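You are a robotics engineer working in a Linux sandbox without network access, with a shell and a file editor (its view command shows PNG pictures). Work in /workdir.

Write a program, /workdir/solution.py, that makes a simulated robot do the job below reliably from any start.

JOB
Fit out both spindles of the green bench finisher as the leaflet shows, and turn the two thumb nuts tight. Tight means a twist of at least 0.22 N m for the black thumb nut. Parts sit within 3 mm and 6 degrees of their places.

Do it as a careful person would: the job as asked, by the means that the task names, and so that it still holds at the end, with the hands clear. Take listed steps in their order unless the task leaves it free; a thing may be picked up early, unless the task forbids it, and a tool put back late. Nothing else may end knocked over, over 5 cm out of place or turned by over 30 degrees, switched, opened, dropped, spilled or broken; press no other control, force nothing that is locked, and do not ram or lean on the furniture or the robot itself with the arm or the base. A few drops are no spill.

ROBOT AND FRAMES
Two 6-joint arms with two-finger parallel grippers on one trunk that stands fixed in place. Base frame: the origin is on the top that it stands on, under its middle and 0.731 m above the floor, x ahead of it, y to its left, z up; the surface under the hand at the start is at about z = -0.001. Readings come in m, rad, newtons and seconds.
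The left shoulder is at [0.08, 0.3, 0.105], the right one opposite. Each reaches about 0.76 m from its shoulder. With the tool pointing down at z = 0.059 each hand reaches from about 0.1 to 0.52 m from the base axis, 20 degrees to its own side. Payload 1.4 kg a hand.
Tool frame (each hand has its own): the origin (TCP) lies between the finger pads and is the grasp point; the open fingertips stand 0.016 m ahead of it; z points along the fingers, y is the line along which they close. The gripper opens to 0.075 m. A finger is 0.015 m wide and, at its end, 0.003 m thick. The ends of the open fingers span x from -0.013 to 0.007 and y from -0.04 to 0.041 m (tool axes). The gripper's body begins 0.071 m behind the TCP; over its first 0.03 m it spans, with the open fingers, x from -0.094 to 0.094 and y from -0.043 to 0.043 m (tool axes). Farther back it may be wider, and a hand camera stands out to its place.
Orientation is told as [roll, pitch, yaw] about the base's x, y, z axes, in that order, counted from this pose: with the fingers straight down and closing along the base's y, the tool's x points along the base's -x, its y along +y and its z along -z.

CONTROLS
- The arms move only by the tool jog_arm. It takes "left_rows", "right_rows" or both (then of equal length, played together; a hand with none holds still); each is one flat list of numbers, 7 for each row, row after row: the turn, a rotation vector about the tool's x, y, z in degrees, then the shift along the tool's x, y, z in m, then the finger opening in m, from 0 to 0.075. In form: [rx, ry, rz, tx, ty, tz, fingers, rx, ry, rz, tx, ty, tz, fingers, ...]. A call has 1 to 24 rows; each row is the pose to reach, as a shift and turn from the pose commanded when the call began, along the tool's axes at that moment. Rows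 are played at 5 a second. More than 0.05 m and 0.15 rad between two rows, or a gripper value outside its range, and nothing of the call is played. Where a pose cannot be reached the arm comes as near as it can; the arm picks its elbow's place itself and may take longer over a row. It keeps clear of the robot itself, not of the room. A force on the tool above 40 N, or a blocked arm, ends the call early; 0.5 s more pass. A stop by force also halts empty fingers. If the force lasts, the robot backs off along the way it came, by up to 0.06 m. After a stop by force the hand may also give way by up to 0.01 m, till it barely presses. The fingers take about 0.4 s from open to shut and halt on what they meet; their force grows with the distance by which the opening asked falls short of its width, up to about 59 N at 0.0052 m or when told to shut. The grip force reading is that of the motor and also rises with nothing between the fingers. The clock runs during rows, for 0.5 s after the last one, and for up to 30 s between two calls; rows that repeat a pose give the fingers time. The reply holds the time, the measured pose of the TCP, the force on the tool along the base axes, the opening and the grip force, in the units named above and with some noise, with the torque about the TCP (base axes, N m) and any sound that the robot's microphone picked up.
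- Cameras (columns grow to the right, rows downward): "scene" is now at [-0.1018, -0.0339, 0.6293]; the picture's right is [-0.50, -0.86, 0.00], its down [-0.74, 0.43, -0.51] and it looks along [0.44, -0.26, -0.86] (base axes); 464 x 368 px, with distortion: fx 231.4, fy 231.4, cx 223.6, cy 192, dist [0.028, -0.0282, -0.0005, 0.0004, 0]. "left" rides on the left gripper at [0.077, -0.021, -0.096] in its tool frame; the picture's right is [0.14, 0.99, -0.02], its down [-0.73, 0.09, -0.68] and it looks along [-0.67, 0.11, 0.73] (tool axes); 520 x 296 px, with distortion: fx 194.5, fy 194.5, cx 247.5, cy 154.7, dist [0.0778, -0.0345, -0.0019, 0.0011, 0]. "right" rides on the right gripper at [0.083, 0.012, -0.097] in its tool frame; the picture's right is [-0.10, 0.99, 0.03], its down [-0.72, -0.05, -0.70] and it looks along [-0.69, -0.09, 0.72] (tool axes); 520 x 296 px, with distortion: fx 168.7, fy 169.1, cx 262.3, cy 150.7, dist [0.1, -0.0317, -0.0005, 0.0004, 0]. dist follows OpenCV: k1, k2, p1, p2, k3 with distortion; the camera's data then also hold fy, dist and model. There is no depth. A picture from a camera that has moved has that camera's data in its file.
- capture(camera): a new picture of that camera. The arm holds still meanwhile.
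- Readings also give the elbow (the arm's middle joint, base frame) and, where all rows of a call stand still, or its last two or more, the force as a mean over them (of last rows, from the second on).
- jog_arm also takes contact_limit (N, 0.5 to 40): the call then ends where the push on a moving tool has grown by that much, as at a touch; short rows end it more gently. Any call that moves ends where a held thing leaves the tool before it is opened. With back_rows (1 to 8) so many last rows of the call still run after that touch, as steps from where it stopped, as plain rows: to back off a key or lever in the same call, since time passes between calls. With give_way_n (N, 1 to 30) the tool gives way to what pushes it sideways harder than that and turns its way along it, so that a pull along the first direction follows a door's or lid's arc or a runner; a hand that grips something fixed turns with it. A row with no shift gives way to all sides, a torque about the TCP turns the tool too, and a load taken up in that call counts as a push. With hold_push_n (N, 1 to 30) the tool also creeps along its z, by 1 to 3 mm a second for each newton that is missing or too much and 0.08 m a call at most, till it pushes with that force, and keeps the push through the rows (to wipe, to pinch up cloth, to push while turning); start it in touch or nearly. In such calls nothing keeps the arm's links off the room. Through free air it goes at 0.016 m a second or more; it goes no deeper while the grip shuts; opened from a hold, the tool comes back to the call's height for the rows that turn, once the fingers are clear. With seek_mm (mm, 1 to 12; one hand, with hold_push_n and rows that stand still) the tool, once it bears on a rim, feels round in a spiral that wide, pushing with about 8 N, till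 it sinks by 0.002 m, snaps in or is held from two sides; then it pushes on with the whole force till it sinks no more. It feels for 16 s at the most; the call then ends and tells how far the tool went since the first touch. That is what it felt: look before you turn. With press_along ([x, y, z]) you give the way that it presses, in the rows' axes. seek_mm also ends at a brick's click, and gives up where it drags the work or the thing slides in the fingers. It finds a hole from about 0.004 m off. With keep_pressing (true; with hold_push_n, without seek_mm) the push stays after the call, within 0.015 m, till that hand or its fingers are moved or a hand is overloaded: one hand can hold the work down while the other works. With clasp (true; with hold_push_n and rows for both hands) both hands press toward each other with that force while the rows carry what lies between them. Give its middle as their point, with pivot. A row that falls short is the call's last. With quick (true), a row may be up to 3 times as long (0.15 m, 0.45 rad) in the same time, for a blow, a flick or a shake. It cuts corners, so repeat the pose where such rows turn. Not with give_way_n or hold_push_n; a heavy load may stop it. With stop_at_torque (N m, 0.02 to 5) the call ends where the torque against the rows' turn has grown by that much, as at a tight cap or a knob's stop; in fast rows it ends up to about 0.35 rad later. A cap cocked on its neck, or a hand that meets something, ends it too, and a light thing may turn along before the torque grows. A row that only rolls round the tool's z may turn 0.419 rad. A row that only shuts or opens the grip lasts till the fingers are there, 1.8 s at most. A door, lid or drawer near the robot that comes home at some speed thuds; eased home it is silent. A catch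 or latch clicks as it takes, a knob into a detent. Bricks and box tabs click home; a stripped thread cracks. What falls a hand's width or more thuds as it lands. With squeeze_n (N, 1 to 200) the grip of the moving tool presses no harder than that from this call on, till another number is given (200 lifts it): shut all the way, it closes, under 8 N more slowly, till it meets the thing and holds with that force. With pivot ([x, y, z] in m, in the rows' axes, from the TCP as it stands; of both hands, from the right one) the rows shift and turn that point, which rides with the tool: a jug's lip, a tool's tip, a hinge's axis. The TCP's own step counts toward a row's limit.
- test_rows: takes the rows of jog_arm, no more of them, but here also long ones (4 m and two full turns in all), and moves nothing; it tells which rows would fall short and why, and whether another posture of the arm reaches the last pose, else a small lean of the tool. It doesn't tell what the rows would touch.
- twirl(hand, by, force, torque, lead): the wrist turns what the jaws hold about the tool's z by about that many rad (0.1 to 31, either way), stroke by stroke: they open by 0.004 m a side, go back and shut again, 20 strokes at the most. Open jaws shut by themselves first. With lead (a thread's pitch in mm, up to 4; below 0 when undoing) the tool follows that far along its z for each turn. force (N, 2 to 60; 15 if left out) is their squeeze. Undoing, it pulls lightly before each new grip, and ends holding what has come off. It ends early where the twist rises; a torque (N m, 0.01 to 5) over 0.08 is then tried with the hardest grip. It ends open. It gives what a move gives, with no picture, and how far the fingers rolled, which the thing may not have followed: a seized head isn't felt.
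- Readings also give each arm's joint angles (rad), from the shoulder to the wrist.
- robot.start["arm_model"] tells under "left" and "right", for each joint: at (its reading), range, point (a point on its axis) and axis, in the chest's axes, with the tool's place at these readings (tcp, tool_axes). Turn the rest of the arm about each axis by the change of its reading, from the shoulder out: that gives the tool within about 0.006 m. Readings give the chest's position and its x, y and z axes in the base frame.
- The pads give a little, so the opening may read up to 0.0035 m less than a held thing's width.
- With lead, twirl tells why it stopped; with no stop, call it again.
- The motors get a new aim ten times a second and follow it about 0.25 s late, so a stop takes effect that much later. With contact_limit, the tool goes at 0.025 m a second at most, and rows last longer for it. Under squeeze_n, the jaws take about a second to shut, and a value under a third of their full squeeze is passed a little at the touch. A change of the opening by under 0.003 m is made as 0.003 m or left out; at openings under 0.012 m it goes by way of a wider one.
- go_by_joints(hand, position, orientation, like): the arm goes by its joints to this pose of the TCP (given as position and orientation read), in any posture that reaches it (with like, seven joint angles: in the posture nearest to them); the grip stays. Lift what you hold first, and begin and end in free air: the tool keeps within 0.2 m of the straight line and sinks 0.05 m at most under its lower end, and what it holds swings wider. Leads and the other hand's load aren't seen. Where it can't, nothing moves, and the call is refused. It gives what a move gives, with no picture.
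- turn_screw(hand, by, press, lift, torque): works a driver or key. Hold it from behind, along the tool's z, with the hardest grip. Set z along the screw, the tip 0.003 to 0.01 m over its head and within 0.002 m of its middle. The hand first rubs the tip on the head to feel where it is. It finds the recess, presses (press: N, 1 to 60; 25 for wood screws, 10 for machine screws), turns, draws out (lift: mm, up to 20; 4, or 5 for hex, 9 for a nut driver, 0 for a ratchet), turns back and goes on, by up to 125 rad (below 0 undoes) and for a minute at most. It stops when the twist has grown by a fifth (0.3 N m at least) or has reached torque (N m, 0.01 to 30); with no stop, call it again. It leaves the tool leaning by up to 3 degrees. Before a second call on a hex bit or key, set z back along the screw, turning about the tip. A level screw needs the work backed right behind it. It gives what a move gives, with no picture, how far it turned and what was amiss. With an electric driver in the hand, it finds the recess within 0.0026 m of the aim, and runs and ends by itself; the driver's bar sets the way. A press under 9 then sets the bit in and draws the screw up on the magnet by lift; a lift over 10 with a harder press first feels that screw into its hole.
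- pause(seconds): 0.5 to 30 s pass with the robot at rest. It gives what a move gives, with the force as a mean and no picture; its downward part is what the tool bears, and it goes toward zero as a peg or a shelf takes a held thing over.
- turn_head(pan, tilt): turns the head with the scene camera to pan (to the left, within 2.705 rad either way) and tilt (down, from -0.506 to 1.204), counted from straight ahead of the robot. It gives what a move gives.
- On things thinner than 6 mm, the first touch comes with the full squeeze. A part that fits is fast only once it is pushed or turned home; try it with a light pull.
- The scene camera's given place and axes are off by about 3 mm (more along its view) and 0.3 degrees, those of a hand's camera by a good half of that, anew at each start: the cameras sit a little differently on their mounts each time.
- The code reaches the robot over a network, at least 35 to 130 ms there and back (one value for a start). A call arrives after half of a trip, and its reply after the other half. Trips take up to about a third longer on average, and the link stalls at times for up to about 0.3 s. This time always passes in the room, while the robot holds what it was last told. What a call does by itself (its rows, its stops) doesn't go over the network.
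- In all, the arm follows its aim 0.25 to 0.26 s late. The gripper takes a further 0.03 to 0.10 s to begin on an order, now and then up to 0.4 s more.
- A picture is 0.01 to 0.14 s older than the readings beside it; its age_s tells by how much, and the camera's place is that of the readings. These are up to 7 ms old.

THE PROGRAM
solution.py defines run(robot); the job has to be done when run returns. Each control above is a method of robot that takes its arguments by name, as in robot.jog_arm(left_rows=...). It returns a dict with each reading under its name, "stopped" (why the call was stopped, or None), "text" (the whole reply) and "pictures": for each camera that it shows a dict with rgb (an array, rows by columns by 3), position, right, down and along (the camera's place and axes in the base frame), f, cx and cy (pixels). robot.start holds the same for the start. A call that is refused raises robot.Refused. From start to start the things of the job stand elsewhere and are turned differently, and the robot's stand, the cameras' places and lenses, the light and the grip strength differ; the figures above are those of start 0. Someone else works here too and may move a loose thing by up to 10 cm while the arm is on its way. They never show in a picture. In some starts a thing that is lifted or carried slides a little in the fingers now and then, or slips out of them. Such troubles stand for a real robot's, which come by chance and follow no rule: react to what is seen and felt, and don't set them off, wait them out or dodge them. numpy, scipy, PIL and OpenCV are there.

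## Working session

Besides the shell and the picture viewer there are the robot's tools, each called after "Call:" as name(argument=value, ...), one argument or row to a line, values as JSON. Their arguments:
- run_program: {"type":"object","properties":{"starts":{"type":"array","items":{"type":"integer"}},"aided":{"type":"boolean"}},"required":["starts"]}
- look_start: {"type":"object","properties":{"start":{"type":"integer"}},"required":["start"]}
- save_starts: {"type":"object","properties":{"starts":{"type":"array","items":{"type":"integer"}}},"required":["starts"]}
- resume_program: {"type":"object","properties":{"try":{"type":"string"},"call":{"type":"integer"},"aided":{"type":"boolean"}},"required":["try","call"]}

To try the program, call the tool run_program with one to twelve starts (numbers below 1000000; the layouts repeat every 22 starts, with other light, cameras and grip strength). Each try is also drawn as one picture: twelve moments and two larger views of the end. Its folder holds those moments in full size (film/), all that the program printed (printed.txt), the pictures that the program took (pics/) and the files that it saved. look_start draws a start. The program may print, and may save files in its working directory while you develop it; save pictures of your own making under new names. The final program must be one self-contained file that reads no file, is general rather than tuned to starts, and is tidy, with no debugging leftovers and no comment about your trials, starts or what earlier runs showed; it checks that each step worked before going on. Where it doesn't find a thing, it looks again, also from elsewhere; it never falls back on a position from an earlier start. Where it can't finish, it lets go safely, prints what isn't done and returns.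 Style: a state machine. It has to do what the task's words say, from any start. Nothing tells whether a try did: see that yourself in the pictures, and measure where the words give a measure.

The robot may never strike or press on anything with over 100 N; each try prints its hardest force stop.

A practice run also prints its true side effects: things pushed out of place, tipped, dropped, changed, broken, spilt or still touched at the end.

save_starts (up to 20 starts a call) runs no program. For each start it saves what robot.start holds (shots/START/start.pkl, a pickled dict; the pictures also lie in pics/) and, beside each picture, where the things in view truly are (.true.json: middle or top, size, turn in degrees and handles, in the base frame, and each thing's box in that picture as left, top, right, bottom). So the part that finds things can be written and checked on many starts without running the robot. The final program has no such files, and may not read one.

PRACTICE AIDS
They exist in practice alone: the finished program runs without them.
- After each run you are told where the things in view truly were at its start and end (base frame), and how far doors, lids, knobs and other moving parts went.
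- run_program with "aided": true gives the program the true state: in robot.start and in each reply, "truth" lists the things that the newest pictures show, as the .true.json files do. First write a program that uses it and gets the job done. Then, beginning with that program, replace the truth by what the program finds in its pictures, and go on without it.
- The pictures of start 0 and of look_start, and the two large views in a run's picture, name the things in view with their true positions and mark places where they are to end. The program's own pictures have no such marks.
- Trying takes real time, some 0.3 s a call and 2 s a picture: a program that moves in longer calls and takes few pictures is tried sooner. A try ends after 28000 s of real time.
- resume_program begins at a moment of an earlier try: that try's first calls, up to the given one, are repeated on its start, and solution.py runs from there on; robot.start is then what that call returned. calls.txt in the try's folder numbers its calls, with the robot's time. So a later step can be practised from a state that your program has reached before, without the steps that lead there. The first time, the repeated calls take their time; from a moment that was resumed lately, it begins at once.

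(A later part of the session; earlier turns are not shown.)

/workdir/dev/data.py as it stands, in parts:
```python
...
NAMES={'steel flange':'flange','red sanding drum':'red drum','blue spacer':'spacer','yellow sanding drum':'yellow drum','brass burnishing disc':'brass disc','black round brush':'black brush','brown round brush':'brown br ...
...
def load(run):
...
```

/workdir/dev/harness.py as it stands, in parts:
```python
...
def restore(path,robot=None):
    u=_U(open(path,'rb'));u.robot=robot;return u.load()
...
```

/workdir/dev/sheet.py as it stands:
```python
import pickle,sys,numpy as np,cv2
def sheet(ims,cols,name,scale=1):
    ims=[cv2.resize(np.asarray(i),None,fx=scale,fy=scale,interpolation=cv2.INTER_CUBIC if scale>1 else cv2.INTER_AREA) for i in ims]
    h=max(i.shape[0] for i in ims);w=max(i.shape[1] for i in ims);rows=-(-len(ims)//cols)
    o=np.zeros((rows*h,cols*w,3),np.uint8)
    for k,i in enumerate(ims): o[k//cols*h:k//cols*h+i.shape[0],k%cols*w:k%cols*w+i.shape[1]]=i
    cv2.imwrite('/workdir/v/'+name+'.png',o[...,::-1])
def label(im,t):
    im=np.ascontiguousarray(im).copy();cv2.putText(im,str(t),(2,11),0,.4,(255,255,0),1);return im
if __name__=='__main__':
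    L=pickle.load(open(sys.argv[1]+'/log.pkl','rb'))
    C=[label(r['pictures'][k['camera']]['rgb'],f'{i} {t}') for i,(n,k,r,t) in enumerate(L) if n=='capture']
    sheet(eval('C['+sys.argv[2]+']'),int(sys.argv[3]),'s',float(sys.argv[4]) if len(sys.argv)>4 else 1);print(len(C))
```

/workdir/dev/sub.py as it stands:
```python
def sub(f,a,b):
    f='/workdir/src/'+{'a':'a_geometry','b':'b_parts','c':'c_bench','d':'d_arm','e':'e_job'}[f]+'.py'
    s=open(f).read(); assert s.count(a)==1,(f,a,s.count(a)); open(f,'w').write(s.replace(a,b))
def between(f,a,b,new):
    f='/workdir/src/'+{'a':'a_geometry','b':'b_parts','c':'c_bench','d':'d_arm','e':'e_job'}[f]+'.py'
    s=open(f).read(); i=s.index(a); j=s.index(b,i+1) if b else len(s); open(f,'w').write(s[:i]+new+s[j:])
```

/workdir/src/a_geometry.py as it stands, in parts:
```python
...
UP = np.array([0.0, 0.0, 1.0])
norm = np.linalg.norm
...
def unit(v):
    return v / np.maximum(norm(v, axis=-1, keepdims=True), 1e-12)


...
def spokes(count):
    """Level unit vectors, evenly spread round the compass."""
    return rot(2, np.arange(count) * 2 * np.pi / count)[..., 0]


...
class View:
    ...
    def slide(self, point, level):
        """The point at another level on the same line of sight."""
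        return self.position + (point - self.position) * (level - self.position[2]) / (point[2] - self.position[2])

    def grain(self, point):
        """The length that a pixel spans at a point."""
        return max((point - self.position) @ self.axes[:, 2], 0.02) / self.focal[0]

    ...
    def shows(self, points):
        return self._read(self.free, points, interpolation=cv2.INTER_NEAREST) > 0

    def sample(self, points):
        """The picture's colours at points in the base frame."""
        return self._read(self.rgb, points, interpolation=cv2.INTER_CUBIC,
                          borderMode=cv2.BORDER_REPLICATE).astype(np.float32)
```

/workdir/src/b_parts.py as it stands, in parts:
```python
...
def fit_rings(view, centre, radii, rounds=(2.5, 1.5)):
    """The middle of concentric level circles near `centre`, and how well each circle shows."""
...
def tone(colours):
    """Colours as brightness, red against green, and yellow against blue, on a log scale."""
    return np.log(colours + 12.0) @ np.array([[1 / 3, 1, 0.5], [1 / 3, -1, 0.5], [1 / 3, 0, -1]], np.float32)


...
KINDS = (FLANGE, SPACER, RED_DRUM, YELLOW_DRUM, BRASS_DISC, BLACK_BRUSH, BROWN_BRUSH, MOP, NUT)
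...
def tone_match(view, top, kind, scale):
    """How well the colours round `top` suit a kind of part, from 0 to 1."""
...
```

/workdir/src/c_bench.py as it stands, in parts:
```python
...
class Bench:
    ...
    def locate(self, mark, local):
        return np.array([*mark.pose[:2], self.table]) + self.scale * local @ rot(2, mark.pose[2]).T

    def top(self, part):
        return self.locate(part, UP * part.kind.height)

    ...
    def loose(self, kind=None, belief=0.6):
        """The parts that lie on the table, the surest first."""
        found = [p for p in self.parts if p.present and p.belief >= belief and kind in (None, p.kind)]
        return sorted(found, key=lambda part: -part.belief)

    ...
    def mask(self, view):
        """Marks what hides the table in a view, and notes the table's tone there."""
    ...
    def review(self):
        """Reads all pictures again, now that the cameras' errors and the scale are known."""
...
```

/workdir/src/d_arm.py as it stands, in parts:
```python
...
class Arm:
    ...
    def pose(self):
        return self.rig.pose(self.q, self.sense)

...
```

```bash
cd /workdir && cat src/a_geometry.py; cat dev/harness.py dev/full.py dev/t14.py dev/t13.py dev/sub.py dev/lib.py
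```

```text
"""Fits out both spindles of the bench finisher as its leaflet shows and turns the thumb nuts tight."""
import itertools
from collections import namedtuple

import cv2
import numpy as np
from scipy import ndimage
from scipy.spatial.transform import Rotation

# ---------------------------------------------------------------- geometry

DOWN = np.diag([-1.0, 1.0, -1.0])
UP = np.array([0.0, 0.0, 1.0])
norm = np.linalg.norm


def rot(axis, angle):
    """Rotation matrices about a base axis (0, 1, 2), for one angle or many."""
    c, s = np.cos(angle), np.sin(angle)
    i, j = (axis + 1) % 3, (axis + 2) % 3
    m = np.zeros(np.shape(angle) + (3, 3))
    m[..., axis, axis] = 1.0
    m[..., i, i], m[..., j, j], m[..., i, j], m[..., j, i] = c, c, -s, s
    return m


def euler(angles):
    return rot(2, angles[..., 2]) @ rot(1, angles[..., 1]) @ rot(0, angles[..., 0])


def rotvec(m):
    return Rotation.from_matrix(m).as_rotvec()


def apply(m, v):
    return np.einsum("...ij,...j->...i", m, v)


def unit(v):
    return v / np.maximum(norm(v, axis=-1, keepdims=True), 1e-12)


def wrap(angle):
    return (angle + np.pi) % (2 * np.pi) - np.pi


def spokes(count):
    """Level unit vectors, evenly spread round the compass."""
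    return rot(2, np.arange(count) * 2 * np.pi / count)[..., 0]


def lattice(*axes):
    return np.stack(np.meshgrid(*axes, indexing="ij"), axis=-1).squeeze()


def resample(rows, known, wanted):
    return np.column_stack([np.interp(wanted, known, column) for column in rows.T])


def attitude(heading, lean):
    """Tool axes with level jaws; the fingers lean by `lean` toward `heading`."""
    return rot(2, heading) @ rot(1, -np.asarray(lean)) @ DOWN


def read_pose(reply, hand):
    return np.array(reply[hand + "_position"], float), euler(np.array(reply[hand + "_orientation"], float)) @ DOWN


class Box(namedtuple("Box", "middle axes half")):
    def distance(self, points):
        beyond = np.abs((points - self.middle) @ self.axes) - self.half
        return norm(np.maximum(beyond, 0), axis=-1) + np.minimum(beyond.max(axis=-1), 0)

    def cloud(self):
        return self.middle + (lattice(*[np.linspace(-1, 1, 12)] * 3).reshape(-1, 3) * self.half) @ self.axes.T


class Post(namedtuple("Post", "top radius")):
    def distance(self, points):
        aside = np.hypot(points[..., 0] - self.top[0], points[..., 1] - self.top[1]) - self.radius
        above = points[..., 2] - self.top[2]
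        return np.hypot(np.maximum(aside, 0), np.maximum(above, 0)) + np.minimum(np.maximum(aside, above), 0)


# ---------------------------------------------------------------- the arm's shape and kinematics

def finger_cloud():
    """Points on the skin of one finger, in tool axes, with its pad at y = 0."""
    depth = [-0.065, -0.05, -0.037, -0.02, 0.0, 0.015]
    back = [-0.095, -0.095, -0.06, -0.042, -0.021, -0.005]
    thick = [0.034, 0.034, 0.024, 0.016, 0.007, 0.003]
    points = []
    for z in np.linspace(-0.065, 0.015, 11):
        far = np.interp(z, depth, back)
        for x in np.linspace(far, 0.008, int((0.008 - far) / 0.012) + 2):
            points += [(x, 0.0, z), (x, np.interp(z, depth, thick), z)]
    return np.array(points)


FINGER = finger_cloud()
PALM = lattice(np.linspace(-0.095, 0.01, 9), np.linspace(-0.045, 0.045, 8), [-0.06, -0.078, -0.095]).reshape(-1, 3)


def gripper_clouds(opening):
    finger = FINGER + [0, opening / 2, 0]
    return [finger, finger * [1, -1, 1], PALM]


class Chain:
    """Kinematics of one arm as its motors read it. Its angles: azimuth, three pitches, wrist yaw and roll."""

    def __init__(self, start, hand):
        moving = [0, 1, 3, 4, 5, 6]
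        model = start["arm_model"][hand]
        chest = np.array(start["chest position"])
        point = np.array(model["point"])[moving] + chest
        axis = np.array(model["axis"])[moving]
        tcp = np.array(model["tcp"]) + chest
        tool = Rotation.from_matrix(np.array(model["tool_axes"]).T).as_matrix()
        plane = rot(2, np.arctan2(-axis[1, 0], axis[1, 1]))
        wrist = point[5] + axis[5] * ((point[4] - point[5]) @ axis[5])
        self.base = np.array([point[0, 0], point[0, 1], point[1, 2]])
        self.offset = (point[1] - self.base) @ plane[:, 0]
        self.links = norm(np.diff([point[1], point[2], point[3], wrist], axis=0), axis=1)
        self.hand = tool.T @ (tcp - wrist)
        q = self.inverse(tcp, tool)
        pitched = plane @ rot(1, q[1] + q[2] + q[3])
        sign = np.sign(np.sum(axis * [UP, plane[:, 1], plane[:, 1], plane[:, 1], pitched[:, 0], tool[:, 2]], axis=1))
        ends = q + sign * (np.array(model["range"])[moving].T - np.array(model["at"])[moving])
        self.low, self.high = ends.min(axis=0), ends.max(axis=0)

    def skeleton(self, q):
        """Shoulder, elbow, wrist pitch, wrist yaw and TCP points, and the tool's axes."""
        turn = rot(2, q[..., 0])
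        points = [self.base + turn[..., 0] * self.offset]
        for k in range(3):
            turn = turn @ rot(1, q[..., k + 1])
            points.append(points[-1] + turn[..., 2] * self.links[k])
        turn = turn @ rot(0, q[..., 4]) @ rot(2, q[..., 5])
        points.append(points[-1] + turn @ self.hand)
        return np.stack(points, axis=-2), turn

    def forward(self, q):
        points, turn = self.skeleton(q)
        return points[..., 4, :], turn

    def inverse(self, position, turn):
        """Elbow-up angles for tool poses; NaN where the arm is too short."""
        wrist = position - turn @ self.hand - self.base
        azimuth = np.arctan2(wrist[..., 1], wrist[..., 0])
        local = rot(2, -azimuth) @ turn
        pitch = np.arctan2(local[..., 0, 2], local[..., 2, 2]) % (2 * np.pi)
        yaw = -np.arcsin(np.clip(local[..., 1, 2], -1, 1))
        roll = np.arctan2(local[..., 1, 0], local[..., 1, 1])
        upper, fore, neck = self.links
        out = np.hypot(wrist[..., 0], wrist[..., 1]) - self.offset - neck * np.sin(pitch)
        high = wrist[..., 2] - neck * np.cos(pitch)
        cosine = (out ** 2 + high ** 2 - upper ** 2 - fore ** 2) / (2 * upper * fore)
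        elbow = np.arccos(np.where(np.abs(cosine) <= 1, cosine, np.nan))
        shoulder = np.arctan2(out, high) - np.arctan2(fore * np.sin(elbow), upper + fore * np.cos(elbow))
        return np.stack([azimuth, shoulder, elbow, pitch - shoulder - elbow, yaw, roll], axis=-1)

    def posture(self, polar):
        """Angles for the TCP's azimuth, distance and height from the arm's foot, and its heading, lean and roll."""
        azimuth, distance, height, heading, lean, roll = np.moveaxis(np.asarray(polar, float), -1, 0)
        position = self.base * [1, 1, 0] + apply(rot(2, azimuth), np.stack([distance, 0 * distance, height], axis=-1))
        return self.inverse(position, euler(np.stack([roll, -lean, azimuth + heading], axis=-1)) @ DOWN)

    def polar(self, q):
        position, turn = self.forward(q)
        x, y = (position - self.base)[:2]
        roll, pitch, heading = Rotation.from_matrix(rot(2, -np.arctan2(y, x)) @ turn @ DOWN).as_euler("xyz")
        return np.array([np.arctan2(y, x), np.hypot(x, y), position[2], heading, -pitch, roll])

    def slack(self, q):
        """The least distance of the joints from their stops; negative where out of reach."""
        return np.nan_to_num(np.minimum(q - self.low, self.high - q).min(axis=-1), nan=-9.0)


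class Rig:
    """An arm with the fitted errors of its readings: where its tool and its camera truly are."""

    # Expected sizes of: joint offsets, sag under weight, backlash, gain, and the poses of base, tool and camera.
    SPREAD = np.array([[0.02, 0.02, 0.04, 0.05, 0.04, 0.04], [1e-6, 0.04, 0.06, 0.08, 0.06, 1e-6],
                       [0.003] + [0.001] * 5, [0.006] * 6, [0.01, 0.004, 0.006, 0.006, 0.02, 0.006],
                       [0.002] * 3 + [0.004] * 3, [0.0008] * 3 + [0.003] * 3])

    def __init__(self, start, hand):
        self.chain = Chain(start, hand)
        view = View(hand, start["pictures"][hand])
        position, turn = read_pose(start, hand)
        self.eye, self.eye_axes = turn.T @ (view.position - position), turn.T @ view.axes
        self.errors = np.zeros_like(self.SPREAD)

    def pose(self, q, sense=0.0, errors=None):
        """The true pose of the TCP for read angles; `sense` is the way each joint last moved."""
        offset, sag, backlash, gain, base, tool, _ = np.moveaxis(self.errors if errors is None else errors, -2, 0)
        points, _ = self.chain.skeleton(q)
        lever = ((2 * points[..., 3:4, :] + points[..., 4:, :]) / 3 - points) @ rot(2, q[..., 0])
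        lever = lever[..., [0, 0, 1, 2, 3, 3], [0, 0, 0, 0, 1, 1]]
        middle = (self.chain.low + self.chain.high) / 2
        position, turn = self.chain.forward(q + offset + sag * lever + backlash * sense + gain * (q - middle))
        tilt = euler(base[..., 3:])
        position = apply(tilt, position + apply(turn, tool[..., :3]) - self.chain.base)
        return position + self.chain.base + base[..., :3], tilt @ turn @ euler(tool[..., 3:])

    def angles(self, position, turn):
        """The read angles at which the TCP truly has this pose."""
        aim, aim_turn = position, turn
        for _ in range(4):
            got, got_turn = self.pose(self.chain.inverse(aim, aim_turn))
            aim, aim_turn = aim + position - got, turn @ np.swapaxes(got_turn, -1, -2) @ aim_turn
        return self.chain.inverse(aim, aim_turn)

    def state(self, view, sense):
        turn = view.axes @ self.eye_axes.T
        return np.array([self.chain.inverse(view.position - turn @ self.eye, turn), sense])

    def camera(self, state, errors):
        position, turn = self.pose(state[..., 0, :], state[..., 1, :], errors)
        mount = errors[..., -1, :]
        return position + apply(turn, self.eye + mount[..., :3]), turn @ euler(mount[..., 3:]) @ self.eye_axes


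class Mast:
    """The scene camera with the fitted error of its mount."""

    SPREAD = np.array([0.003, 0.003, 0.006, 0.005, 0.005, 0.005])

    def __init__(self):
        self.errors = np.zeros(6)

    @staticmethod
    def state(view, _):
        return np.vstack([view.axes, view.position])

    @staticmethod
    def camera(state, errors):
        axes = state[..., :3, :]
        return state[..., 3, :] + apply(axes, errors[..., :3]), axes @ euler(errors[..., 3:])


# ---------------------------------------------------------------- pictures

class View:
    """One picture with its camera's lens and place."""

    def __init__(self, camera, picture):
        self.camera = camera
        self.rgb = np.asarray(picture["rgb"])
        self.focal = np.array([picture["f"], picture.get("fy", picture["f"])])
        self.centre = np.array([picture["cx"], picture["cy"]]) - 0.5
        self.dist = np.array(picture.get("dist", np.zeros(5)), float)
        self.axes = Rotation.from_matrix(np.column_stack([picture[k] for k in ("right", "down", "along")])).as_matrix()
        self.position = np.array(picture["position"], float)
        self.state = self.table_tone = None
        self.free = np.ones(self.rgb.shape[:2], np.uint8)
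        corner = norm(np.maximum(self.centre, self.rgb.shape[1::-1] - self.centre) / self.focal)
        radii = np.linspace(0, 4, 400)
        bent = self._bend(np.column_stack([radii, 0 * radii]))[:, 0]
        self.widest = radii[np.argmax((bent > 1.3 * corner) | (np.gradient(bent, radii) < 0.3) | (radii > 3.9))]

    def _bend(self, xy):
        k1, k2, p1, p2, k3 = self.dist
        x, y = xy[..., 0], xy[..., 1]
        r2 = x * x + y * y
        gain = 1 + r2 * (k1 + r2 * (k2 + r2 * k3))
        return np.stack([x * gain + 2 * p1 * x * y + p2 * (r2 + 2 * x * x),
                         y * gain + p1 * (r2 + 2 * y * y) + 2 * p2 * x * y], axis=-1)

    def project(self, points):
        """Pixels of points in the base frame; far outside the picture for points out of sight."""
        local = (points - self.position) @ self.axes
        xy = local[..., :2] / np.maximum(local[..., 2:], 1e-4)
        hidden = np.sum(xy * xy, axis=-1, keepdims=True) > self.widest ** 2
        return np.where(hidden, -1e4, self._bend(np.where(hidden, 0, xy)) * self.focal + self.centre)

    def slide(self, point, level):
        """The point at another level on the same line of sight."""
        return self.position + (point - self.position) * (level - self.position[2]) / (point[2] - self.position[2])

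    def grain(self, point):
        """The length that a pixel spans at a point."""
        return max((point - self.position) @ self.axes[:, 2], 0.02) / self.focal[0]

    def cover(self, cloud):
        """Marks what a convex body hides."""
        pixels = self.project(cloud).reshape(-1, 2)
        pixels = pixels[pixels[:, 0] > -5e3].astype(np.int32)
        if len(pixels) > 2:
            cv2.fillConvexPoly(self.free, cv2.convexHull(pixels), 0)

    def _read(self, image, points, **how):
        pixels = self.project(points).astype(np.float32)
        rows = pixels.reshape(-1, pixels.shape[-2] if pixels.ndim > 1 else 1, 2)
        return cv2.remap(image, rows, None, **how).reshape(pixels.shape[:-1] + image.shape[2:])

    def shows(self, points):
        return self._read(self.free, points, interpolation=cv2.INTER_NEAREST) > 0

    def sample(self, points):
        """The picture's colours at points in the base frame."""
        return self._read(self.rgb, points, interpolation=cv2.INTER_CUBIC,
                          borderMode=cv2.BORDER_REPLICATE).astype(np.float32)



import pickle, time, os, sys, copyreg, traceback
np.set_printoptions(precision=1, suppress=True, linewidth=200)
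cv2.setNumThreads(1)
def kind_named(n): return [k for k in KINDS if k.name==n][0]
class _P(pickle.Pickler):
    def persistent_id(s,o):
        if isinstance(o,Rec): return ('robot',)
        if isinstance(o,Kind): return ('kind',o.name)
        if isinstance(o,type) and globals().get(o.__name__) is o and o.__name__!='Rotation': return ('cls',o.__name__)
class _U(pickle.Unpickler):
    robot=None
    def persistent_load(s,p): return s.robot if p[0]=='robot' else kind_named(p[1]) if p[0]=='kind' else globals()[p[1]]
def restore(path,robot=None):
    u=_U(open(path,'rb'));u.robot=robot;return u.load()
class Rec:
    def __init__(s, robot):
        s.r=robot; s.start=robot.start; s.Refused=robot.Refused; s.log=[('start',{},robot.start,'')]; s.tag=''; s.n=0; s.seen=[]
    def __getattr__(s,n):
        f=getattr(s.r,n)
        def g(**k):
            r=f(**k); s.n+=1; r['_fn']=[x.name for x in traceback.extract_stack()[-6:-1]]
            s.log.append((n,k,r,s.tag)); return r
        return g
    def save(s):
        pickle.dump(s.log,open('log.pkl','wb'))
    def mark(s,job,name):
        _P(open(f'job{s.n}.pkl','wb')).dump(job); print('== checkpoint',name,s.n)
def overlay(job,v,centre,rings,text,half=45,zoom=4):
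    c=np.clip(v.project(centre).round().astype(int),half,np.array(v.rgb.shape[1::-1])-half)-half
    im=cv2.resize(v.rgb[c[1]:c[1]+2*half,c[0]:c[0]+2*half],None,fx=zoom,fy=zoom,interpolation=cv2.INTER_CUBIC)
    for (p,r),col in zip(rings,[(255,0,0),(0,255,0),(0,128,255),(255,255,0)]*3):
        for u in v.project(p+spokes(12)*r): cv2.circle(im,tuple(((u-c+.5)*zoom).astype(int).tolist()),1,col,-1)
    cv2.putText(im,str(text),(2,11),0,.4,(255,255,0),1);job.robot.seen.append(im)
def save_seen(robot,cols=4):
    ims=robot.seen
    if not ims: return
    h=max(i.shape[0] for i in ims);w=max(i.shape[1] for i in ims);o=np.zeros((-(-len(ims)//cols)*h,cols*w,3),np.uint8)
    for k,i in enumerate(ims): o[k//cols*h:k//cols*h+i.shape[0],k%cols*w:k%cols*w+i.shape[1]]=i
    cv2.imwrite('seen.png',o[...,::-1])
def drive(robot,path=None,first='prepare',extra=None,stop=None,quiet=True):
    robot=Rec(robot);out=sys.stdout;sys.stdout=open('out.txt','w') if quiet else out
    try:
        if path: job=restore('/workdir/runs/%s/job%d.pkl'%path,robot);robot.n=path[1]
        else: job=Job(robot)
        import types;fresh=Job(types.SimpleNamespace(start=pickle.load(open('/workdir/shots/0/start.pkl','rb'))))
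        for a,b in((job,fresh),(job.bench,fresh.bench),(job.arm,fresh.arm),(job.arms['left'],fresh.arms['left'])):
            for k,v in vars(b).items(): vars(a).setdefault(k,v)
        state=getattr(job,first) if first else None
        while state:
            robot.tag=state.__name__
            try: state=state()
            except (Trouble,robot.Refused) as t:
                print('TROUBLE',robot.n,end=' ');state=job.react(state,t);SUM.append(f'!{robot.n} {robot.tag}: {str(t)[:90]}')
                if job.troubles>8: raise
            if state is None or state.__name__=='choose': _P(open(f'job{robot.n}.pkl','wb')).dump(job);print('@',robot.n,end=' ')
            if stop and stop(job): break
        if extra: extra(job,robot)
    except Exception: traceback.print_exc(file=sys.stdout);SUM.append(traceback.format_exc()[-300:]);_P(open(f'job{robot.n}.pkl','wb')).dump(job);print('@',robot.n)
    finally: sys.stdout.flush();sys.stdout=out;print('left',len(job.steps_left),job.slack_nut,*SUM,sep='; ');robot.save();save_seen(robot,6);_P(open('kept.pkl','wb')).dump(KEPT)
KEPT=[]
def keep(*a):
    import copy;KEPT.append([copy.copy(x) for x in a])
def TRUE(job,kind=None,side=None):
    r=job.robot.log[-1][2];p=job.arm.pose()[0]
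    T=[t for t in r.get('truth',[]) if norm(np.array(t['centre'])-p)<.06 and kind.name.split()[-1] in t['name']]
    if not T: return ''
    t=min(T,key=lambda t:norm(np.array(t['centre'])-p));return (np.array(t['centre'])*1e3).round().astype(int).tolist(),t['tilt'],t['yaw']
SUM=[]
def DEBUG(*a): print(*[round(float(x),2) if isinstance(x,(float,np.floating)) else x for x in a if x is not None])
def run(robot): drive(robot)
exec(open('dev/lib.py').read())
for run in sys.argv[1:]:
    f=min(glob.glob(f'runs/{run}/job*.pkl'),key=lambda f:int(f.split('job')[1][:-4]));B=restore(f).bench;n=int(f.split('job')[1][:-4])
    L=pickle.load(open(f'runs/{run}/log.pkl','rb'));T={(NAMES[t['name']],tuple(t['centre'][:2])) for l in L[:n] for t in l[2].get('truth',[]) if t['name'] in NAMES};E=[];used=[]
    for k,p in T:
        m=[q for q in B.loose(belief=0) if norm(q.pose[:2]-p)<.018];used+=m[:1]
        if m: E.append((m[0].pose[:2]-p)*1e3);vs=sorted(m[0].votes.items(),key=lambda x:-x[1])
        if not m: print('   MISSING',k,p)
        elif k not in m[0].kind.name or m[0].belief<1.5 or vs[1][1]>.5*vs[0][1]: print('   ',k,p,[(a.name,round(float(b),1)) for a,b in vs[:2]],m[0].misses)
    print(run,len(T),'err',np.mean(E,0),np.std(E,0),'false',[(q.kind.name,(q.pose[:2]*1e3).round().tolist(),round(float(q.belief),2)) for q in B.loose(belief=.4) if q not in used])
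exec(open('dev/lib.py').read())
def revive(path):
    old=restore(path);import types
    job=Job(types.SimpleNamespace(start=pickle.load(open('shots/0/start.pkl','rb'))))
    for h in job.arms: vars(job.arms[h]).update(vars(old.arms[h]))
    vars(job.bench).update(vars(old.bench));return job
if __name__=='__main__':
  for st in sys.argv[1:]:
    job=revive(f'runs/020_start{st}/job35.pkl');B,S=job.bench,job.strategist;t0=time.time()
    print(st,'hemmed',[(p.kind.name,(p.pose[:2]*1e3).round().tolist()) for p in S.hemmed_in()],round(time.time()-t0,1))
    for p in B.loose():
        t0=time.time();g=S.plan_fetch([p],[s for k,s in STEPS if k==p.kind][0])
        if g.lean is None or g.lean>-.3:
            t1=time.time();f=S.free_spot(g.arm,g.part.kind,g.lean)
            DEBUG('  ',p.kind.name,p.pose[:2]*1e3,'' if g.part is p else '-> '+g.part.kind.name,g.arm.hand,g.lean,'slant'*int(g.way[2]<1),'room',g.room*1e3,'t',t1-t0,'spot',f.part.pose[:2]*1e3,time.time()-t1)
def sub(f,a,b):
    f='/workdir/src/'+{'a':'a_geometry','b':'b_parts','c':'c_bench','d':'d_arm','e':'e_job'}[f]+'.py'
    s=open(f).read(); assert s.count(a)==1,(f,a,s.count(a)); open(f,'w').write(s.replace(a,b))
def between(f,a,b,new):
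    f='/workdir/src/'+{'a':'a_geometry','b':'b_parts','c':'c_bench','d':'d_arm','e':'e_job'}[f]+'.py'
    s=open(f).read(); i=s.index(a); j=s.index(b,i+1) if b else len(s); open(f,'w').write(s[:i]+new+s[j:])
import os;os.environ['OMP_NUM_THREADS']=os.environ['OPENBLAS_NUM_THREADS']='1'
import glob
for _f in sorted(glob.glob('/workdir/src/*.py'))+['/workdir/dev/data.py','/workdir/dev/harness.py']: exec(compile(open(_f).read(),_f,'exec'))
exec(open('/workdir/dev/sheet.py').read().split("if __name__")[0])
cv2.setNumThreads(1)
```

```bash
cd /workdir && cat dev/data.py | head -30; ls runs | tail -20; cat > dev/t15.py <<'EOF'
exec(open('dev/lib.py').read())
np.set_printoptions(precision=2)
D={}
for run in glob.glob('runs/020_start*'):
    fs=glob.glob(f'{run}/job35.pkl')
    if not fs: continue
    B=restore(fs[0]).bench
    L=pickle.load(open(f'{run}/log.pkl','rb'));T={(NAMES[t['name']],tuple(t['centre'][:2])) for l in L[:35] for t in l[2].get('truth',[]) if t['name'] in NAMES}
    for v in B.views:
        if v.camera=='scene': continue
        clear=v.free.copy();B.mask(v)
        for k,p in T:
            m=[q for q in B.loose(belief=0) if norm(q.pose[:2]-p)<.018]
            if not m: continue
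            kind=[x for x in KINDS if k in x.name][0];top=B.locate(m[0],UP*kind.height)
            pts=top+spokes(32)*(kind.hole+kind.face)/2*B.scale
            if unit(v.position-top)[2]<.45 or v.shows(pts).mean()<.6: continue
            t=np.median(tone(v.sample(pts[v.shows(pts)])),0)-v.table_tone
            ring=top+spokes(32)*(kind.radius*B.scale+.008);ring=ring[v.shows(ring)]
            lt=tone(v.sample(ring))-v.table_tone
            D.setdefault(kind.name,[]).append([*t,*np.median(lt,0),t[0]-np.median(lt[:,0]),t[0]-np.percentile(lt[:,0],70),unit(v.position-top)[2]])
        v.free=clear
for k,d in D.items():
    d=np.array(d);print(k,len(d));print(np.percentile(d,[1,5,25,50,75,95,99],axis=0).T[[0,1,2,3,6,7]])
pickle.dump(D,open('/tmp/D.pkl','wb'))
EOF
python dev/t15.py
```

```text
import pickle,sys,json,time
from scipy.optimize import least_squares
from scipy import ndimage
np.set_printoptions(precision=1,suppress=True,linewidth=200)
NAMES={'steel flange':'flange','red sanding drum':'red drum','blue spacer':'spacer','yellow sanding drum':'yellow drum','brass burnishing disc':'brass disc','black round brush':'black brush','brown round brush':'brown brush','white felt mop':'mop','black thumb nut':'nut'}
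NOM={'flange':(38,10),'red drum':(52,32),'spacer':(25,15),'yellow drum':(42,28),'brass disc':(43,16),'black brush':(80,36),'brown brush':(80,36),'mop':(54,20),'nut':(34,18)}
RUNS=[f'runs/008_start{i}' for i in (21,4,13,14,33,18,12,5)]
def load(run):
    L=pickle.load(open(run+'/log.pkl','rb'));T={}
    for n,k,r,tag in L:
        for t in r.get('truth',[]):
            if t['name'] in NAMES: T[(NAMES[t['name']],)+tuple(t['centre'][:2])]=t
    if not T: return L,[],1,0
    s=sum(t['size'][0] for t in T.values())/sum(NOM[k[0]][0] for k in T)*1e3
    z0=np.mean([[t['centre'][2]-NOM[k[0]][1]*s/2e3,t['foot_top_z'][1]-NOM[k[0]][1]*s/1e3] for k,t in T.items()])
    return L,[(k[0],np.array([k[1],k[2],z0+NOM[k[0]][1]*s/1e3])) for k in T],s,z0
010_start13
011_start13
012_start13
013_start13
014_start13
015_start13
016_start13
017_start13
018_start13
019_start13
020_start10
020_start12
020_start14
020_start15
020_start17
020_start18
020_start21
020_start3
020_start4
020_start9
spacer 117
[[-0.83 -0.6  -0.37 -0.23 -0.07  0.25  0.47]
 [-0.43 -0.4  -0.29 -0.2  -0.15 -0.08 -0.05]
 [-0.68 -0.64 -0.55 -0.49 -0.41 -0.29 -0.19]
 [-0.82 -0.62 -0.29 -0.13 -0.02  0.16  0.26]
 [-0.34 -0.26 -0.16 -0.07  0.06  0.23  0.39]
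 [-0.44 -0.36 -0.24 -0.12 -0.03  0.15  0.26]]
flange 186
[[-0.36 -0.26 -0.05  0.09  0.24  0.58  0.74]
 [ 0.02  0.02  0.04  0.05  0.07  0.11  0.13]
 [-0.    0.04  0.07  0.09  0.12  0.19  0.23]
 [-0.63 -0.34 -0.13 -0.04  0.03  0.11  0.17]
 [-0.17 -0.1   0.03  0.16  0.31  0.58  0.77]
 [-0.21 -0.15 -0.04  0.11  0.25  0.5   0.63]]
brass disc 37
[[-0.7  -0.68 -0.45 -0.32 -0.13  0.51  0.62]
 [ 0.01  0.07  0.26  0.27  0.3   0.35  0.36]
 [ 0.28  0.39  0.83  0.98  1.34  1.58  1.75]
 [-0.3  -0.23 -0.12 -0.01  0.08  0.2   0.22]
 [-0.68 -0.57 -0.38 -0.32 -0.06  0.38  0.62]
 [-0.69 -0.62 -0.43 -0.38 -0.21  0.35  0.58]]
brown brush 44
[[-0.52 -0.31 -0.04  0.02  0.2   0.33  0.42]
 [ 0.23  0.25  0.27  0.3   0.32  0.38  0.39]
 [ 0.38  0.41  0.47  0.55  0.6   0.65  0.66]
 [-0.54 -0.5  -0.26 -0.15 -0.09  0.    0.01]
 [-0.04 -0.01  0.12  0.22  0.32  0.53  0.57]
 [-0.32 -0.08  0.01  0.11  0.24  0.42  0.49]]
red drum 50
[[-0.69 -0.61 -0.53 -0.47 -0.4  -0.28 -0.23]
 [ 0.03  0.04  0.05  0.06  0.07  0.09  0.11]
 [ 0.04  0.05  0.06  0.08  0.11  0.13  0.14]
 [-0.55 -0.34 -0.19 -0.05  0.06  0.17  0.24]
 [-0.62 -0.6  -0.53 -0.39 -0.29 -0.17 -0.07]
 [-0.7  -0.65 -0.59 -0.44 -0.39 -0.27 -0.11]]
thumb nut 92
[[-1.07 -0.95 -0.81 -0.68 -0.5  -0.03  0.26]
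 [ 0.02  0.03  0.05  0.06  0.08  0.1   0.11]
 [-0.01  0.01  0.04  0.05  0.06  0.1   0.14]
 [-0.53 -0.45 -0.25 -0.08 -0.01  0.17  0.19]
 [-0.91 -0.79 -0.67 -0.53 -0.39 -0.08  0.12]
 [-0.96 -0.86 -0.71 -0.6  -0.46 -0.16  0.05]]
yellow drum 50
[[-0.93 -0.8  -0.64 -0.53 -0.45 -0.29 -0.17]
 [ 0.04  0.05  0.06  0.07  0.08  0.1   0.11]
 [ 0.05  0.05  0.07  0.09  0.11  0.17  0.27]
 [-0.39 -0.35 -0.25 -0.12 -0.05  0.13  0.19]
 [-0.7  -0.67 -0.54 -0.41 -0.34 -0.15 -0.06]
 [-0.77 -0.72 -0.61 -0.5  -0.37 -0.2  -0.12]]
black brush 42
[[-0.37 -0.26 -0.02  0.09  0.17  0.3   0.32]
 [ 0.21  0.22  0.27  0.29  0.32  0.36  0.37]
 [ 0.37  0.4   0.5   0.53  0.57  0.61  0.65]
 [-0.71 -0.57 -0.31 -0.19 -0.08  0.07  0.12]
 [-0.11  0.07  0.15  0.26  0.38  0.47  0.66]
 [-0.19 -0.03  0.06  0.13  0.23  0.3   0.39]]
mop 32
[[ 0.12  0.16  0.45  0.59  0.68  0.74  0.75]
 [ 0.05  0.05  0.07  0.08  0.08  0.1   0.1 ]
 [ 0.03  0.04  0.09  0.12  0.14  0.15  0.16]
 [-0.64 -0.54 -0.24 -0.14 -0.04  0.05  0.15]
 [ 0.31  0.42  0.59  0.71  0.81  1.03  1.12]
 [ 0.28  0.3   0.53  0.62  0.7   0.8   0.94]]
```

```bash
cd /workdir && cat > dev/t15.py <<'EOF'
exec(open('dev/lib.py').read())
np.set_printoptions(precision=2)
D={}
def med(v,p,light):
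    s=v.shows(p)
    return np.median(tone(v.sample(p[s])),0)-light if s.sum()>2 else np.full(3,np.nan)
for run in glob.glob('runs/020_start*')+['runs/009_start13']:
    fs=glob.glob(f'{run}/job35.pkl')
    if not fs: continue
    B=restore(fs[0]).bench;scale=B.scale
    L=pickle.load(open(f'{run}/log.pkl','rb'));T={(NAMES[t['name']],tuple(t['centre'][:2])) for l in L[:35] for t in l[2].get('truth',[]) if t['name'] in NAMES}
    for v in B.views:
        if v.camera=='scene': continue
        clear=v.free.copy();B.mask(v)
        for k,p in T:
            m=[q for q in B.loose(belief=0) if norm(q.pose[:2]-p)<.018]
            if not m: continue
            kind=[x for x in KINDS if k in x.name][0];top=B.locate(m[0],UP*kind.height);ways=spokes(32)
            pts=top+ways*(kind.hole+kind.face)/2*B.scale
            if unit(v.position-top)[2]<.5 or v.shows(pts).mean()<.7: continue
            ring=top+(ways*(kind.radius+.012)-UP*kind.height/2)*scale
            light=v.table_tone+np.clip(np.nan_to_num(med(v,ring,v.table_tone)),-.6,.3)*[1,0,0]
            t=med(v,pts,light)
            if kind.grip<kind.radius: s0=s1=med(v,top + (ways * 0.77 * kind.radius - UP * kind.wall) * scale,light)
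            else:
                rim = top + ways[np.argsort(ways @ (top - v.position))[:10]] * (kind.radius - 0.0008) * scale
                s0,s1=med(v,rim,light),med(v,rim-UP*.4*kind.height*scale,light)
            D.setdefault(kind.name,[]).append([*t,*s0,*s1])
        v.free=clear
for k,d in D.items():
    d=np.array(d);p=np.nanpercentile(d,[4,50,96],axis=0);print(k,len(d));print(p)
EOF
python dev/t15.py
```

```text
thumb nut 101
[[-0.84  0.03  0.   -0.95  0.01 -0.   -1.58 -0.04 -0.04]
 [-0.58  0.06  0.05 -0.6   0.04  0.03 -0.94  0.01 -0.  ]
 [ 0.02  0.1   0.1  -0.24  0.07  0.08 -0.34  0.04  0.06]]
flange 190
[[-0.14  0.02  0.03 -0.34  0.01  0.02 -0.75 -0.01  0.01]
 [ 0.14  0.05  0.09 -0.    0.04  0.06 -0.31  0.02  0.05]
 [ 0.55  0.11  0.19  0.3   0.08  0.13  0.06  0.07  0.14]]
spacer 131
[[-0.31 -0.4  -0.65 -0.49 -0.42 -0.65 -1.35 -0.55 -0.82]
 [-0.13 -0.2  -0.5  -0.27 -0.23 -0.51 -0.76 -0.27 -0.6 ]
 [ 0.16 -0.08 -0.27  0.   -0.09 -0.27 -0.19 -0.12 -0.35]]
yellow drum 55
[[-0.64  0.04  0.05 -0.28  0.12  0.35 -0.87  0.12  0.38]
 [-0.37  0.07  0.09 -0.06  0.17  0.53 -0.42  0.21  0.93]
 [-0.09  0.1   0.18  0.32  0.24  0.77  0.15  0.31  1.39]]
brown brush 48
[[-0.04  0.25  0.41 -1.02  0.31  0.3  -1.02  0.31  0.3 ]
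 [ 0.17  0.3   0.56 -0.69  0.35  0.4  -0.69  0.35  0.4 ]
 [ 0.44  0.39  0.65 -0.32  0.43  0.5  -0.32  0.43  0.5 ]]
brass disc 44
[[-0.7   0.06  0.39 -0.52  0.12  0.42 -1.21  0.17  0.45]
 [-0.32  0.27  1.11 -0.33  0.24  0.92 -0.75  0.25  0.99]
 [ 0.37  0.35  1.56  0.3   0.3   1.23 -0.19  0.38  1.6 ]]
black brush 44
[[ 0.05  0.22  0.38 -1.4   0.03  0.02 -1.4   0.03  0.02]
 [ 0.22  0.29  0.53 -0.97  0.05  0.04 -0.97  0.05  0.04]
 [ 0.39  0.36  0.61 -0.57  0.12  0.08 -0.57  0.12  0.08]]
red drum 51
[[-0.57  0.04  0.05 -0.75  0.21  0.12 -1.41  0.21  0.13]
 [-0.39  0.06  0.08 -0.4   0.36  0.24 -0.86  0.6   0.38]
 [-0.1   0.09  0.13 -0.06  0.57  0.36 -0.25  0.77  0.58]]
mop 39
[[ 0.41  0.05  0.04  0.19  0.05  0.09 -0.56  0.05  0.07]
 [ 0.66  0.07  0.1   0.5   0.07  0.11  0.01  0.06  0.13]
 [ 0.98  0.1   0.15  0.95  0.09  0.15  0.77  0.1   0.2 ]]
```

```bash
cd /workdir && cat > /tmp/ed.py <<'EOF'
exec(open('/workdir/dev/sub.py').read())
between('b','# Sizes in m, before','KINDS = ','''# Sizes in m, before the common scale of the set. `face` is the radius of the top face that shows round the
# hole, `grip` the radius and `wall` the height of what the fingers can hold. The tones of the top face and of
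# the side (or the bristles) are counted from the tone of the table round the part, each as (lowest, highest).
Kind = namedtuple("Kind", "name radius height hole face grip wall top side")
WOOD = ((-0.05, 0.2, 0.35), (0.45, 0.42, 0.68))
RUBBER = ((-0.65, 0.02, 0.02), (-0.1, 0.12, 0.18))
FLANGE = Kind("flange", 0.019, 0.010, 0.0062, 0.019, 0.019, 0.010,
              ((-0.12, 0.0, 0.02), (0.55, 0.12, 0.2)), ((-0.5, -0.02, 0.0), (0.3, 0.1, 0.15)))
SPACER = Kind("spacer", 0.0125, 0.015, 0.0062, 0.0125, 0.0125, 0.015,
              ((-0.4, -0.45, -0.8), (0.3, -0.08, -0.27)), ((-1.4, -0.6, -0.9), (0.1, -0.05, -0.15)))
RED_DRUM = Kind("red drum", 0.026, 0.032, 0.0062, 0.025, 0.026, 0.032, RUBBER, ((-1.4, 0.25, 0.1), (-0.1, 0.9, 0.6)))
YELLOW_DRUM = Kind("yellow drum", 0.021, 0.028, 0.0062, 0.0195, 0.021, 0.028, RUBBER, ((-0.9, 0.1, 0.4), (0.3, 0.35, 1.4)))
BRASS_DISC = Kind("brass disc", 0.0215, 0.016, 0.0062, 0.0215, 0.0215, 0.016,
                  ((-0.7, 0.05, 0.6), (0.5, 0.4, 1.7)), ((-1.2, 0.12, 0.6), (0.3, 0.38, 1.7)))
BLACK_BRUSH = Kind("black brush", 0.040, 0.036, 0.0062, 0.018, 0.018, 0.013, WOOD, ((-1.6, 0.0, -0.02), (-0.5, 0.13, 0.12)))
BROWN_BRUSH = Kind("brown brush", 0.040, 0.036, 0.0062, 0.018, 0.018, 0.013, WOOD, ((-1.2, 0.25, 0.3), (-0.3, 0.47, 0.55)))
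MOP = Kind("mop", 0.027, 0.020, 0.0062, 0.027, 0.027, 0.020,
           ((0.4, 0.02, 0.0), (1.1, 0.11, 0.16)), ((-0.3, 0.0, 0.0), (1.0, 0.11, 0.2)))
NUT = Kind("thumb nut", 0.017, 0.018, 0.005, 0.017, 0.017, 0.018,
           ((-1.0, 0.0, -0.03), (-0.2, 0.11, 0.1)), ((-1.7, -0.06, -0.06), (-0.45, 0.07, 0.08)))
''')
between('b','def tone_misfit','def ring_finder','''def tone_match(view, top, kind, scale):
    """How well the colours round `top` suit a kind of part, from 0 to 1."""
    def tone_at(points):
        shown = view.shows(points)
        return np.median(tone(view.sample(points[shown])), axis=0) - view.table_tone if shown.sum() > 2 else np.full(3, np.nan)

    def misfit_at(points, bounds):
        seen = tone_at(points) - [light, 0, 0]
        return np.nansum(((seen - np.clip(seen, *bounds)) / [0.25, 0.1, 0.15]) ** 2)

    ways = spokes(32)
    light = np.clip(np.nan_to_num(tone_at(top + (ways * (kind.radius + 0.012) - UP * kind.height / 2) * scale)[0]), -0.6, 0.3)
    misfit = misfit_at(top + ways * (kind.hole + kind.face) / 2 * scale, kind.top)
    if kind.grip < kind.radius:
        misfit += misfit_at(top + (ways * 0.77 * kind.radius - UP * kind.wall) * scale, kind.side)
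    else:
        rim = top + ways[np.argsort(ways @ (top - view.position))[:10]] * (kind.radius - 0.0008) * scale
        sight = view.position - rim[0]
        wall_pixels = kind.height * (sight @ unit(rim[0] - top)) / sight[2] / view.grain(top)
        misfit += np.clip(wall_pixels / 4, 0.1, 1) * min(
            misfit_at(rim - UP * share * kind.height * scale, kind.side) for share in (0.0, 0.4))
    return np.exp(-0.5 * misfit)


''')
EOF
python /tmp/ed.py; cat > dev/t14.py <<'EOF'
exec(open('dev/lib.py').read())
for run in sys.argv[1:]:
    f=min(glob.glob(f'runs/{run}/job*.pkl'),key=lambda f:int(f.split('job')[1][:-4]));B=restore(f).bench;n=int(f.split('job')[1][:-4])
    if os.environ.get('REV'): B.review()
    L=pickle.load(open(f'runs/{run}/log.pkl','rb'));T={(NAMES[t['name']],tuple(t['centre'][:2])) for l in L[:n] for t in l[2].get('truth',[]) if t['name'] in NAMES};E=[];used=[]
    for k,p in T:
        m=[q for q in B.loose(belief=0) if norm(q.pose[:2]-p)<.018];used+=m[:1]
        if m: E.append((m[0].pose[:2]-p)*1e3);vs=sorted(m[0].votes.items(),key=lambda x:-x[1])
        if not m: print('   MISSING',k,p)
        elif k not in m[0].kind.name or m[0].belief<1.5 or vs[1][1]>.5*vs[0][1]: print('   ',k,p,[(a.name,round(float(b),1)) for a,b in vs[:2]],m[0].misses)
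    print(run,len(T),'err',np.mean(E,0),np.std(E,0),'false',[(q.kind.name,(q.pose[:2]*1e3).round().tolist(),round(float(q.belief),2)) for q in B.loose(belief=.4) if q not in used])
EOF
(REV=1 python dev/t14.py 020_start{3,4,9,10} > /tmp/a.txt &  REV=1 python dev/t14.py 020_start{14,17,18,21}; wait; cat /tmp/a.txt)
```

```text
020_start14 15 err [ 0.7 -0.2] [1.1 1.3] false []
020_start17 15 err [-2.4 -2.9] [0.9 1. ] false []
020_start18 15 err [-4.6 -0.3] [0.7 0.7] false []
020_start21 15 err [ 0.4 -1.3] [0.5 0.7] false []
    flange (0.542, -0.074) [('flange', 4.0), ('thumb nut', 2.4)] 0
    flange (0.511, -0.613) [('flange', 3.8), ('thumb nut', 3.3)] 0
    nut (0.181, -0.095) [('thumb nut', 2.8), ('flange', 1.4)] 0
020_start3 15 err [-4.3  2.2] [0.5 0.9] false []
020_start4 15 err [ 3.6 -2.1] [0.5 1. ] false []
020_start9 15 err [ 2.3 -3.2] [0.8 0.9] false []
020_start10 15 err [-1.5  1.5] [0.5 0.5] false []
```

```bash
cd /workdir && cat > dev/t16.py <<'EOF'
exec(open('dev/lib.py').read())
np.set_printoptions(precision=2)
B=restore('runs/020_start3/job35.pkl').bench;B.review()
for p in [(0.511,-.613),(.542,-.074),(.181,-.095)]:
  m=[q for q in B.loose(belief=0) if norm(q.pose[:2]-p)<.018][0];print(p)
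  for v in B.views:
    clear=v.free.copy();B.mask(v);top=B.top(m)
    if unit(v.position-top)[2]>.45 and v.shows(top):
        r=[]
        for kind in (FLANGE,NUT):
            t,(h,f)=fit_rings(v,v.slide(top,B.table+kind.height*B.scale),np.array([kind.hole,kind.face])*B.scale)
            r+=[h,f,tone_match(v,t,kind,B.scale),norm((t-top)[:2])*1e3]
        print('  ',v.camera,round(v.grain(top)*1e3,1),np.array(r))
    v.free=clear
EOF
python dev/t16.py
```

```text
(0.511, -0.613)
   scene 4.6 [ 0.71  0.59  0.83  0.44  0.72  0.5   1.   10.8 ]
   scene 4.6 [ 0.6   0.57  0.88  0.06  0.62  0.51  1.   11.09]
   right 2.4 [0.75 0.54 0.94 0.38 0.77 0.58 0.99 7.04]
   right 2.3 [0.79 0.47 0.95 0.39 0.8  0.46 0.86 9.44]
   right 2.8 [0.69 0.42 0.96 0.23 0.7  0.46 0.77 8.24]
   right 2.7 [0.62 0.36 0.88 1.09 0.61 0.4  0.83 2.82]
   right 3.8 [ 0.5   0.41  0.98  0.58  0.53  0.4   0.73 15.94]
   right 2.6 [0.71 0.37 1.   0.36 0.71 0.41 0.42 5.52]
   right 2.8 [0.72 0.41 0.96 0.3  0.71 0.41 0.69 3.36]
   right 2.4 [0.72 0.48 0.97 0.3  0.72 0.54 0.98 7.93]
(0.542, -0.074)
   scene 4.0 [0.85 0.39 1.   0.82 0.85 0.33 0.9  9.4 ]
   scene 4.0 [0.87 0.41 1.   0.85 0.86 0.33 0.87 9.45]
   right 2.9 [ 0.73  0.28  1.    1.47  0.67  0.23  0.91 10.08]
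   right 2.3 [0.77 0.45 1.   0.31 0.77 0.41 0.87 6.92]
   right 2.6 [0.85 0.32 1.   0.84 0.85 0.51 0.69 2.45]
   right 2.7 [0.8  0.6  1.   0.38 0.8  0.54 0.69 3.96]
   right 3.0 [0.8  0.32 1.   1.34 0.8  0.28 0.79 8.57]
   right 3.3 [ 0.72  0.3   1.    1.74  0.71  0.28  0.91 14.83]
   right 1.8 [ 0.74  0.47  1.    0.62  0.75  0.46  0.88 10.73]
   right 2.7 [0.86 0.41 1.   0.35 0.85 0.44 0.65 2.64]
(0.181, -0.095)
   scene 3.1 [0.77 0.5  0.05 3.61 0.75 0.53 1.   0.27]
   scene 3.1 [0.74 0.48 0.06 3.66 0.73 0.55 1.   0.14]
   right 3.1 [0.62 0.31 0.99 8.91 0.87 0.36 0.53 1.02]
   right 2.8 [0.69 0.3  0.96 4.26 0.89 0.48 0.56 0.93]
   right 2.7 [0.65 0.44 0.19 1.36 0.9  0.61 1.   0.08]
   right 3.2 [0.74 0.54 0.42 7.91 0.83 0.61 1.   0.44]
   right 3.4 [ 0.74  0.29  0.98 10.47  0.83  0.29  0.59  0.59]
   right 1.9 [0.73 0.44 0.79 6.54 0.81 0.47 0.68 0.59]
   right 3.0 [ 0.71  0.39  0.99 11.79  0.79  0.4   0.23  1.46]
```

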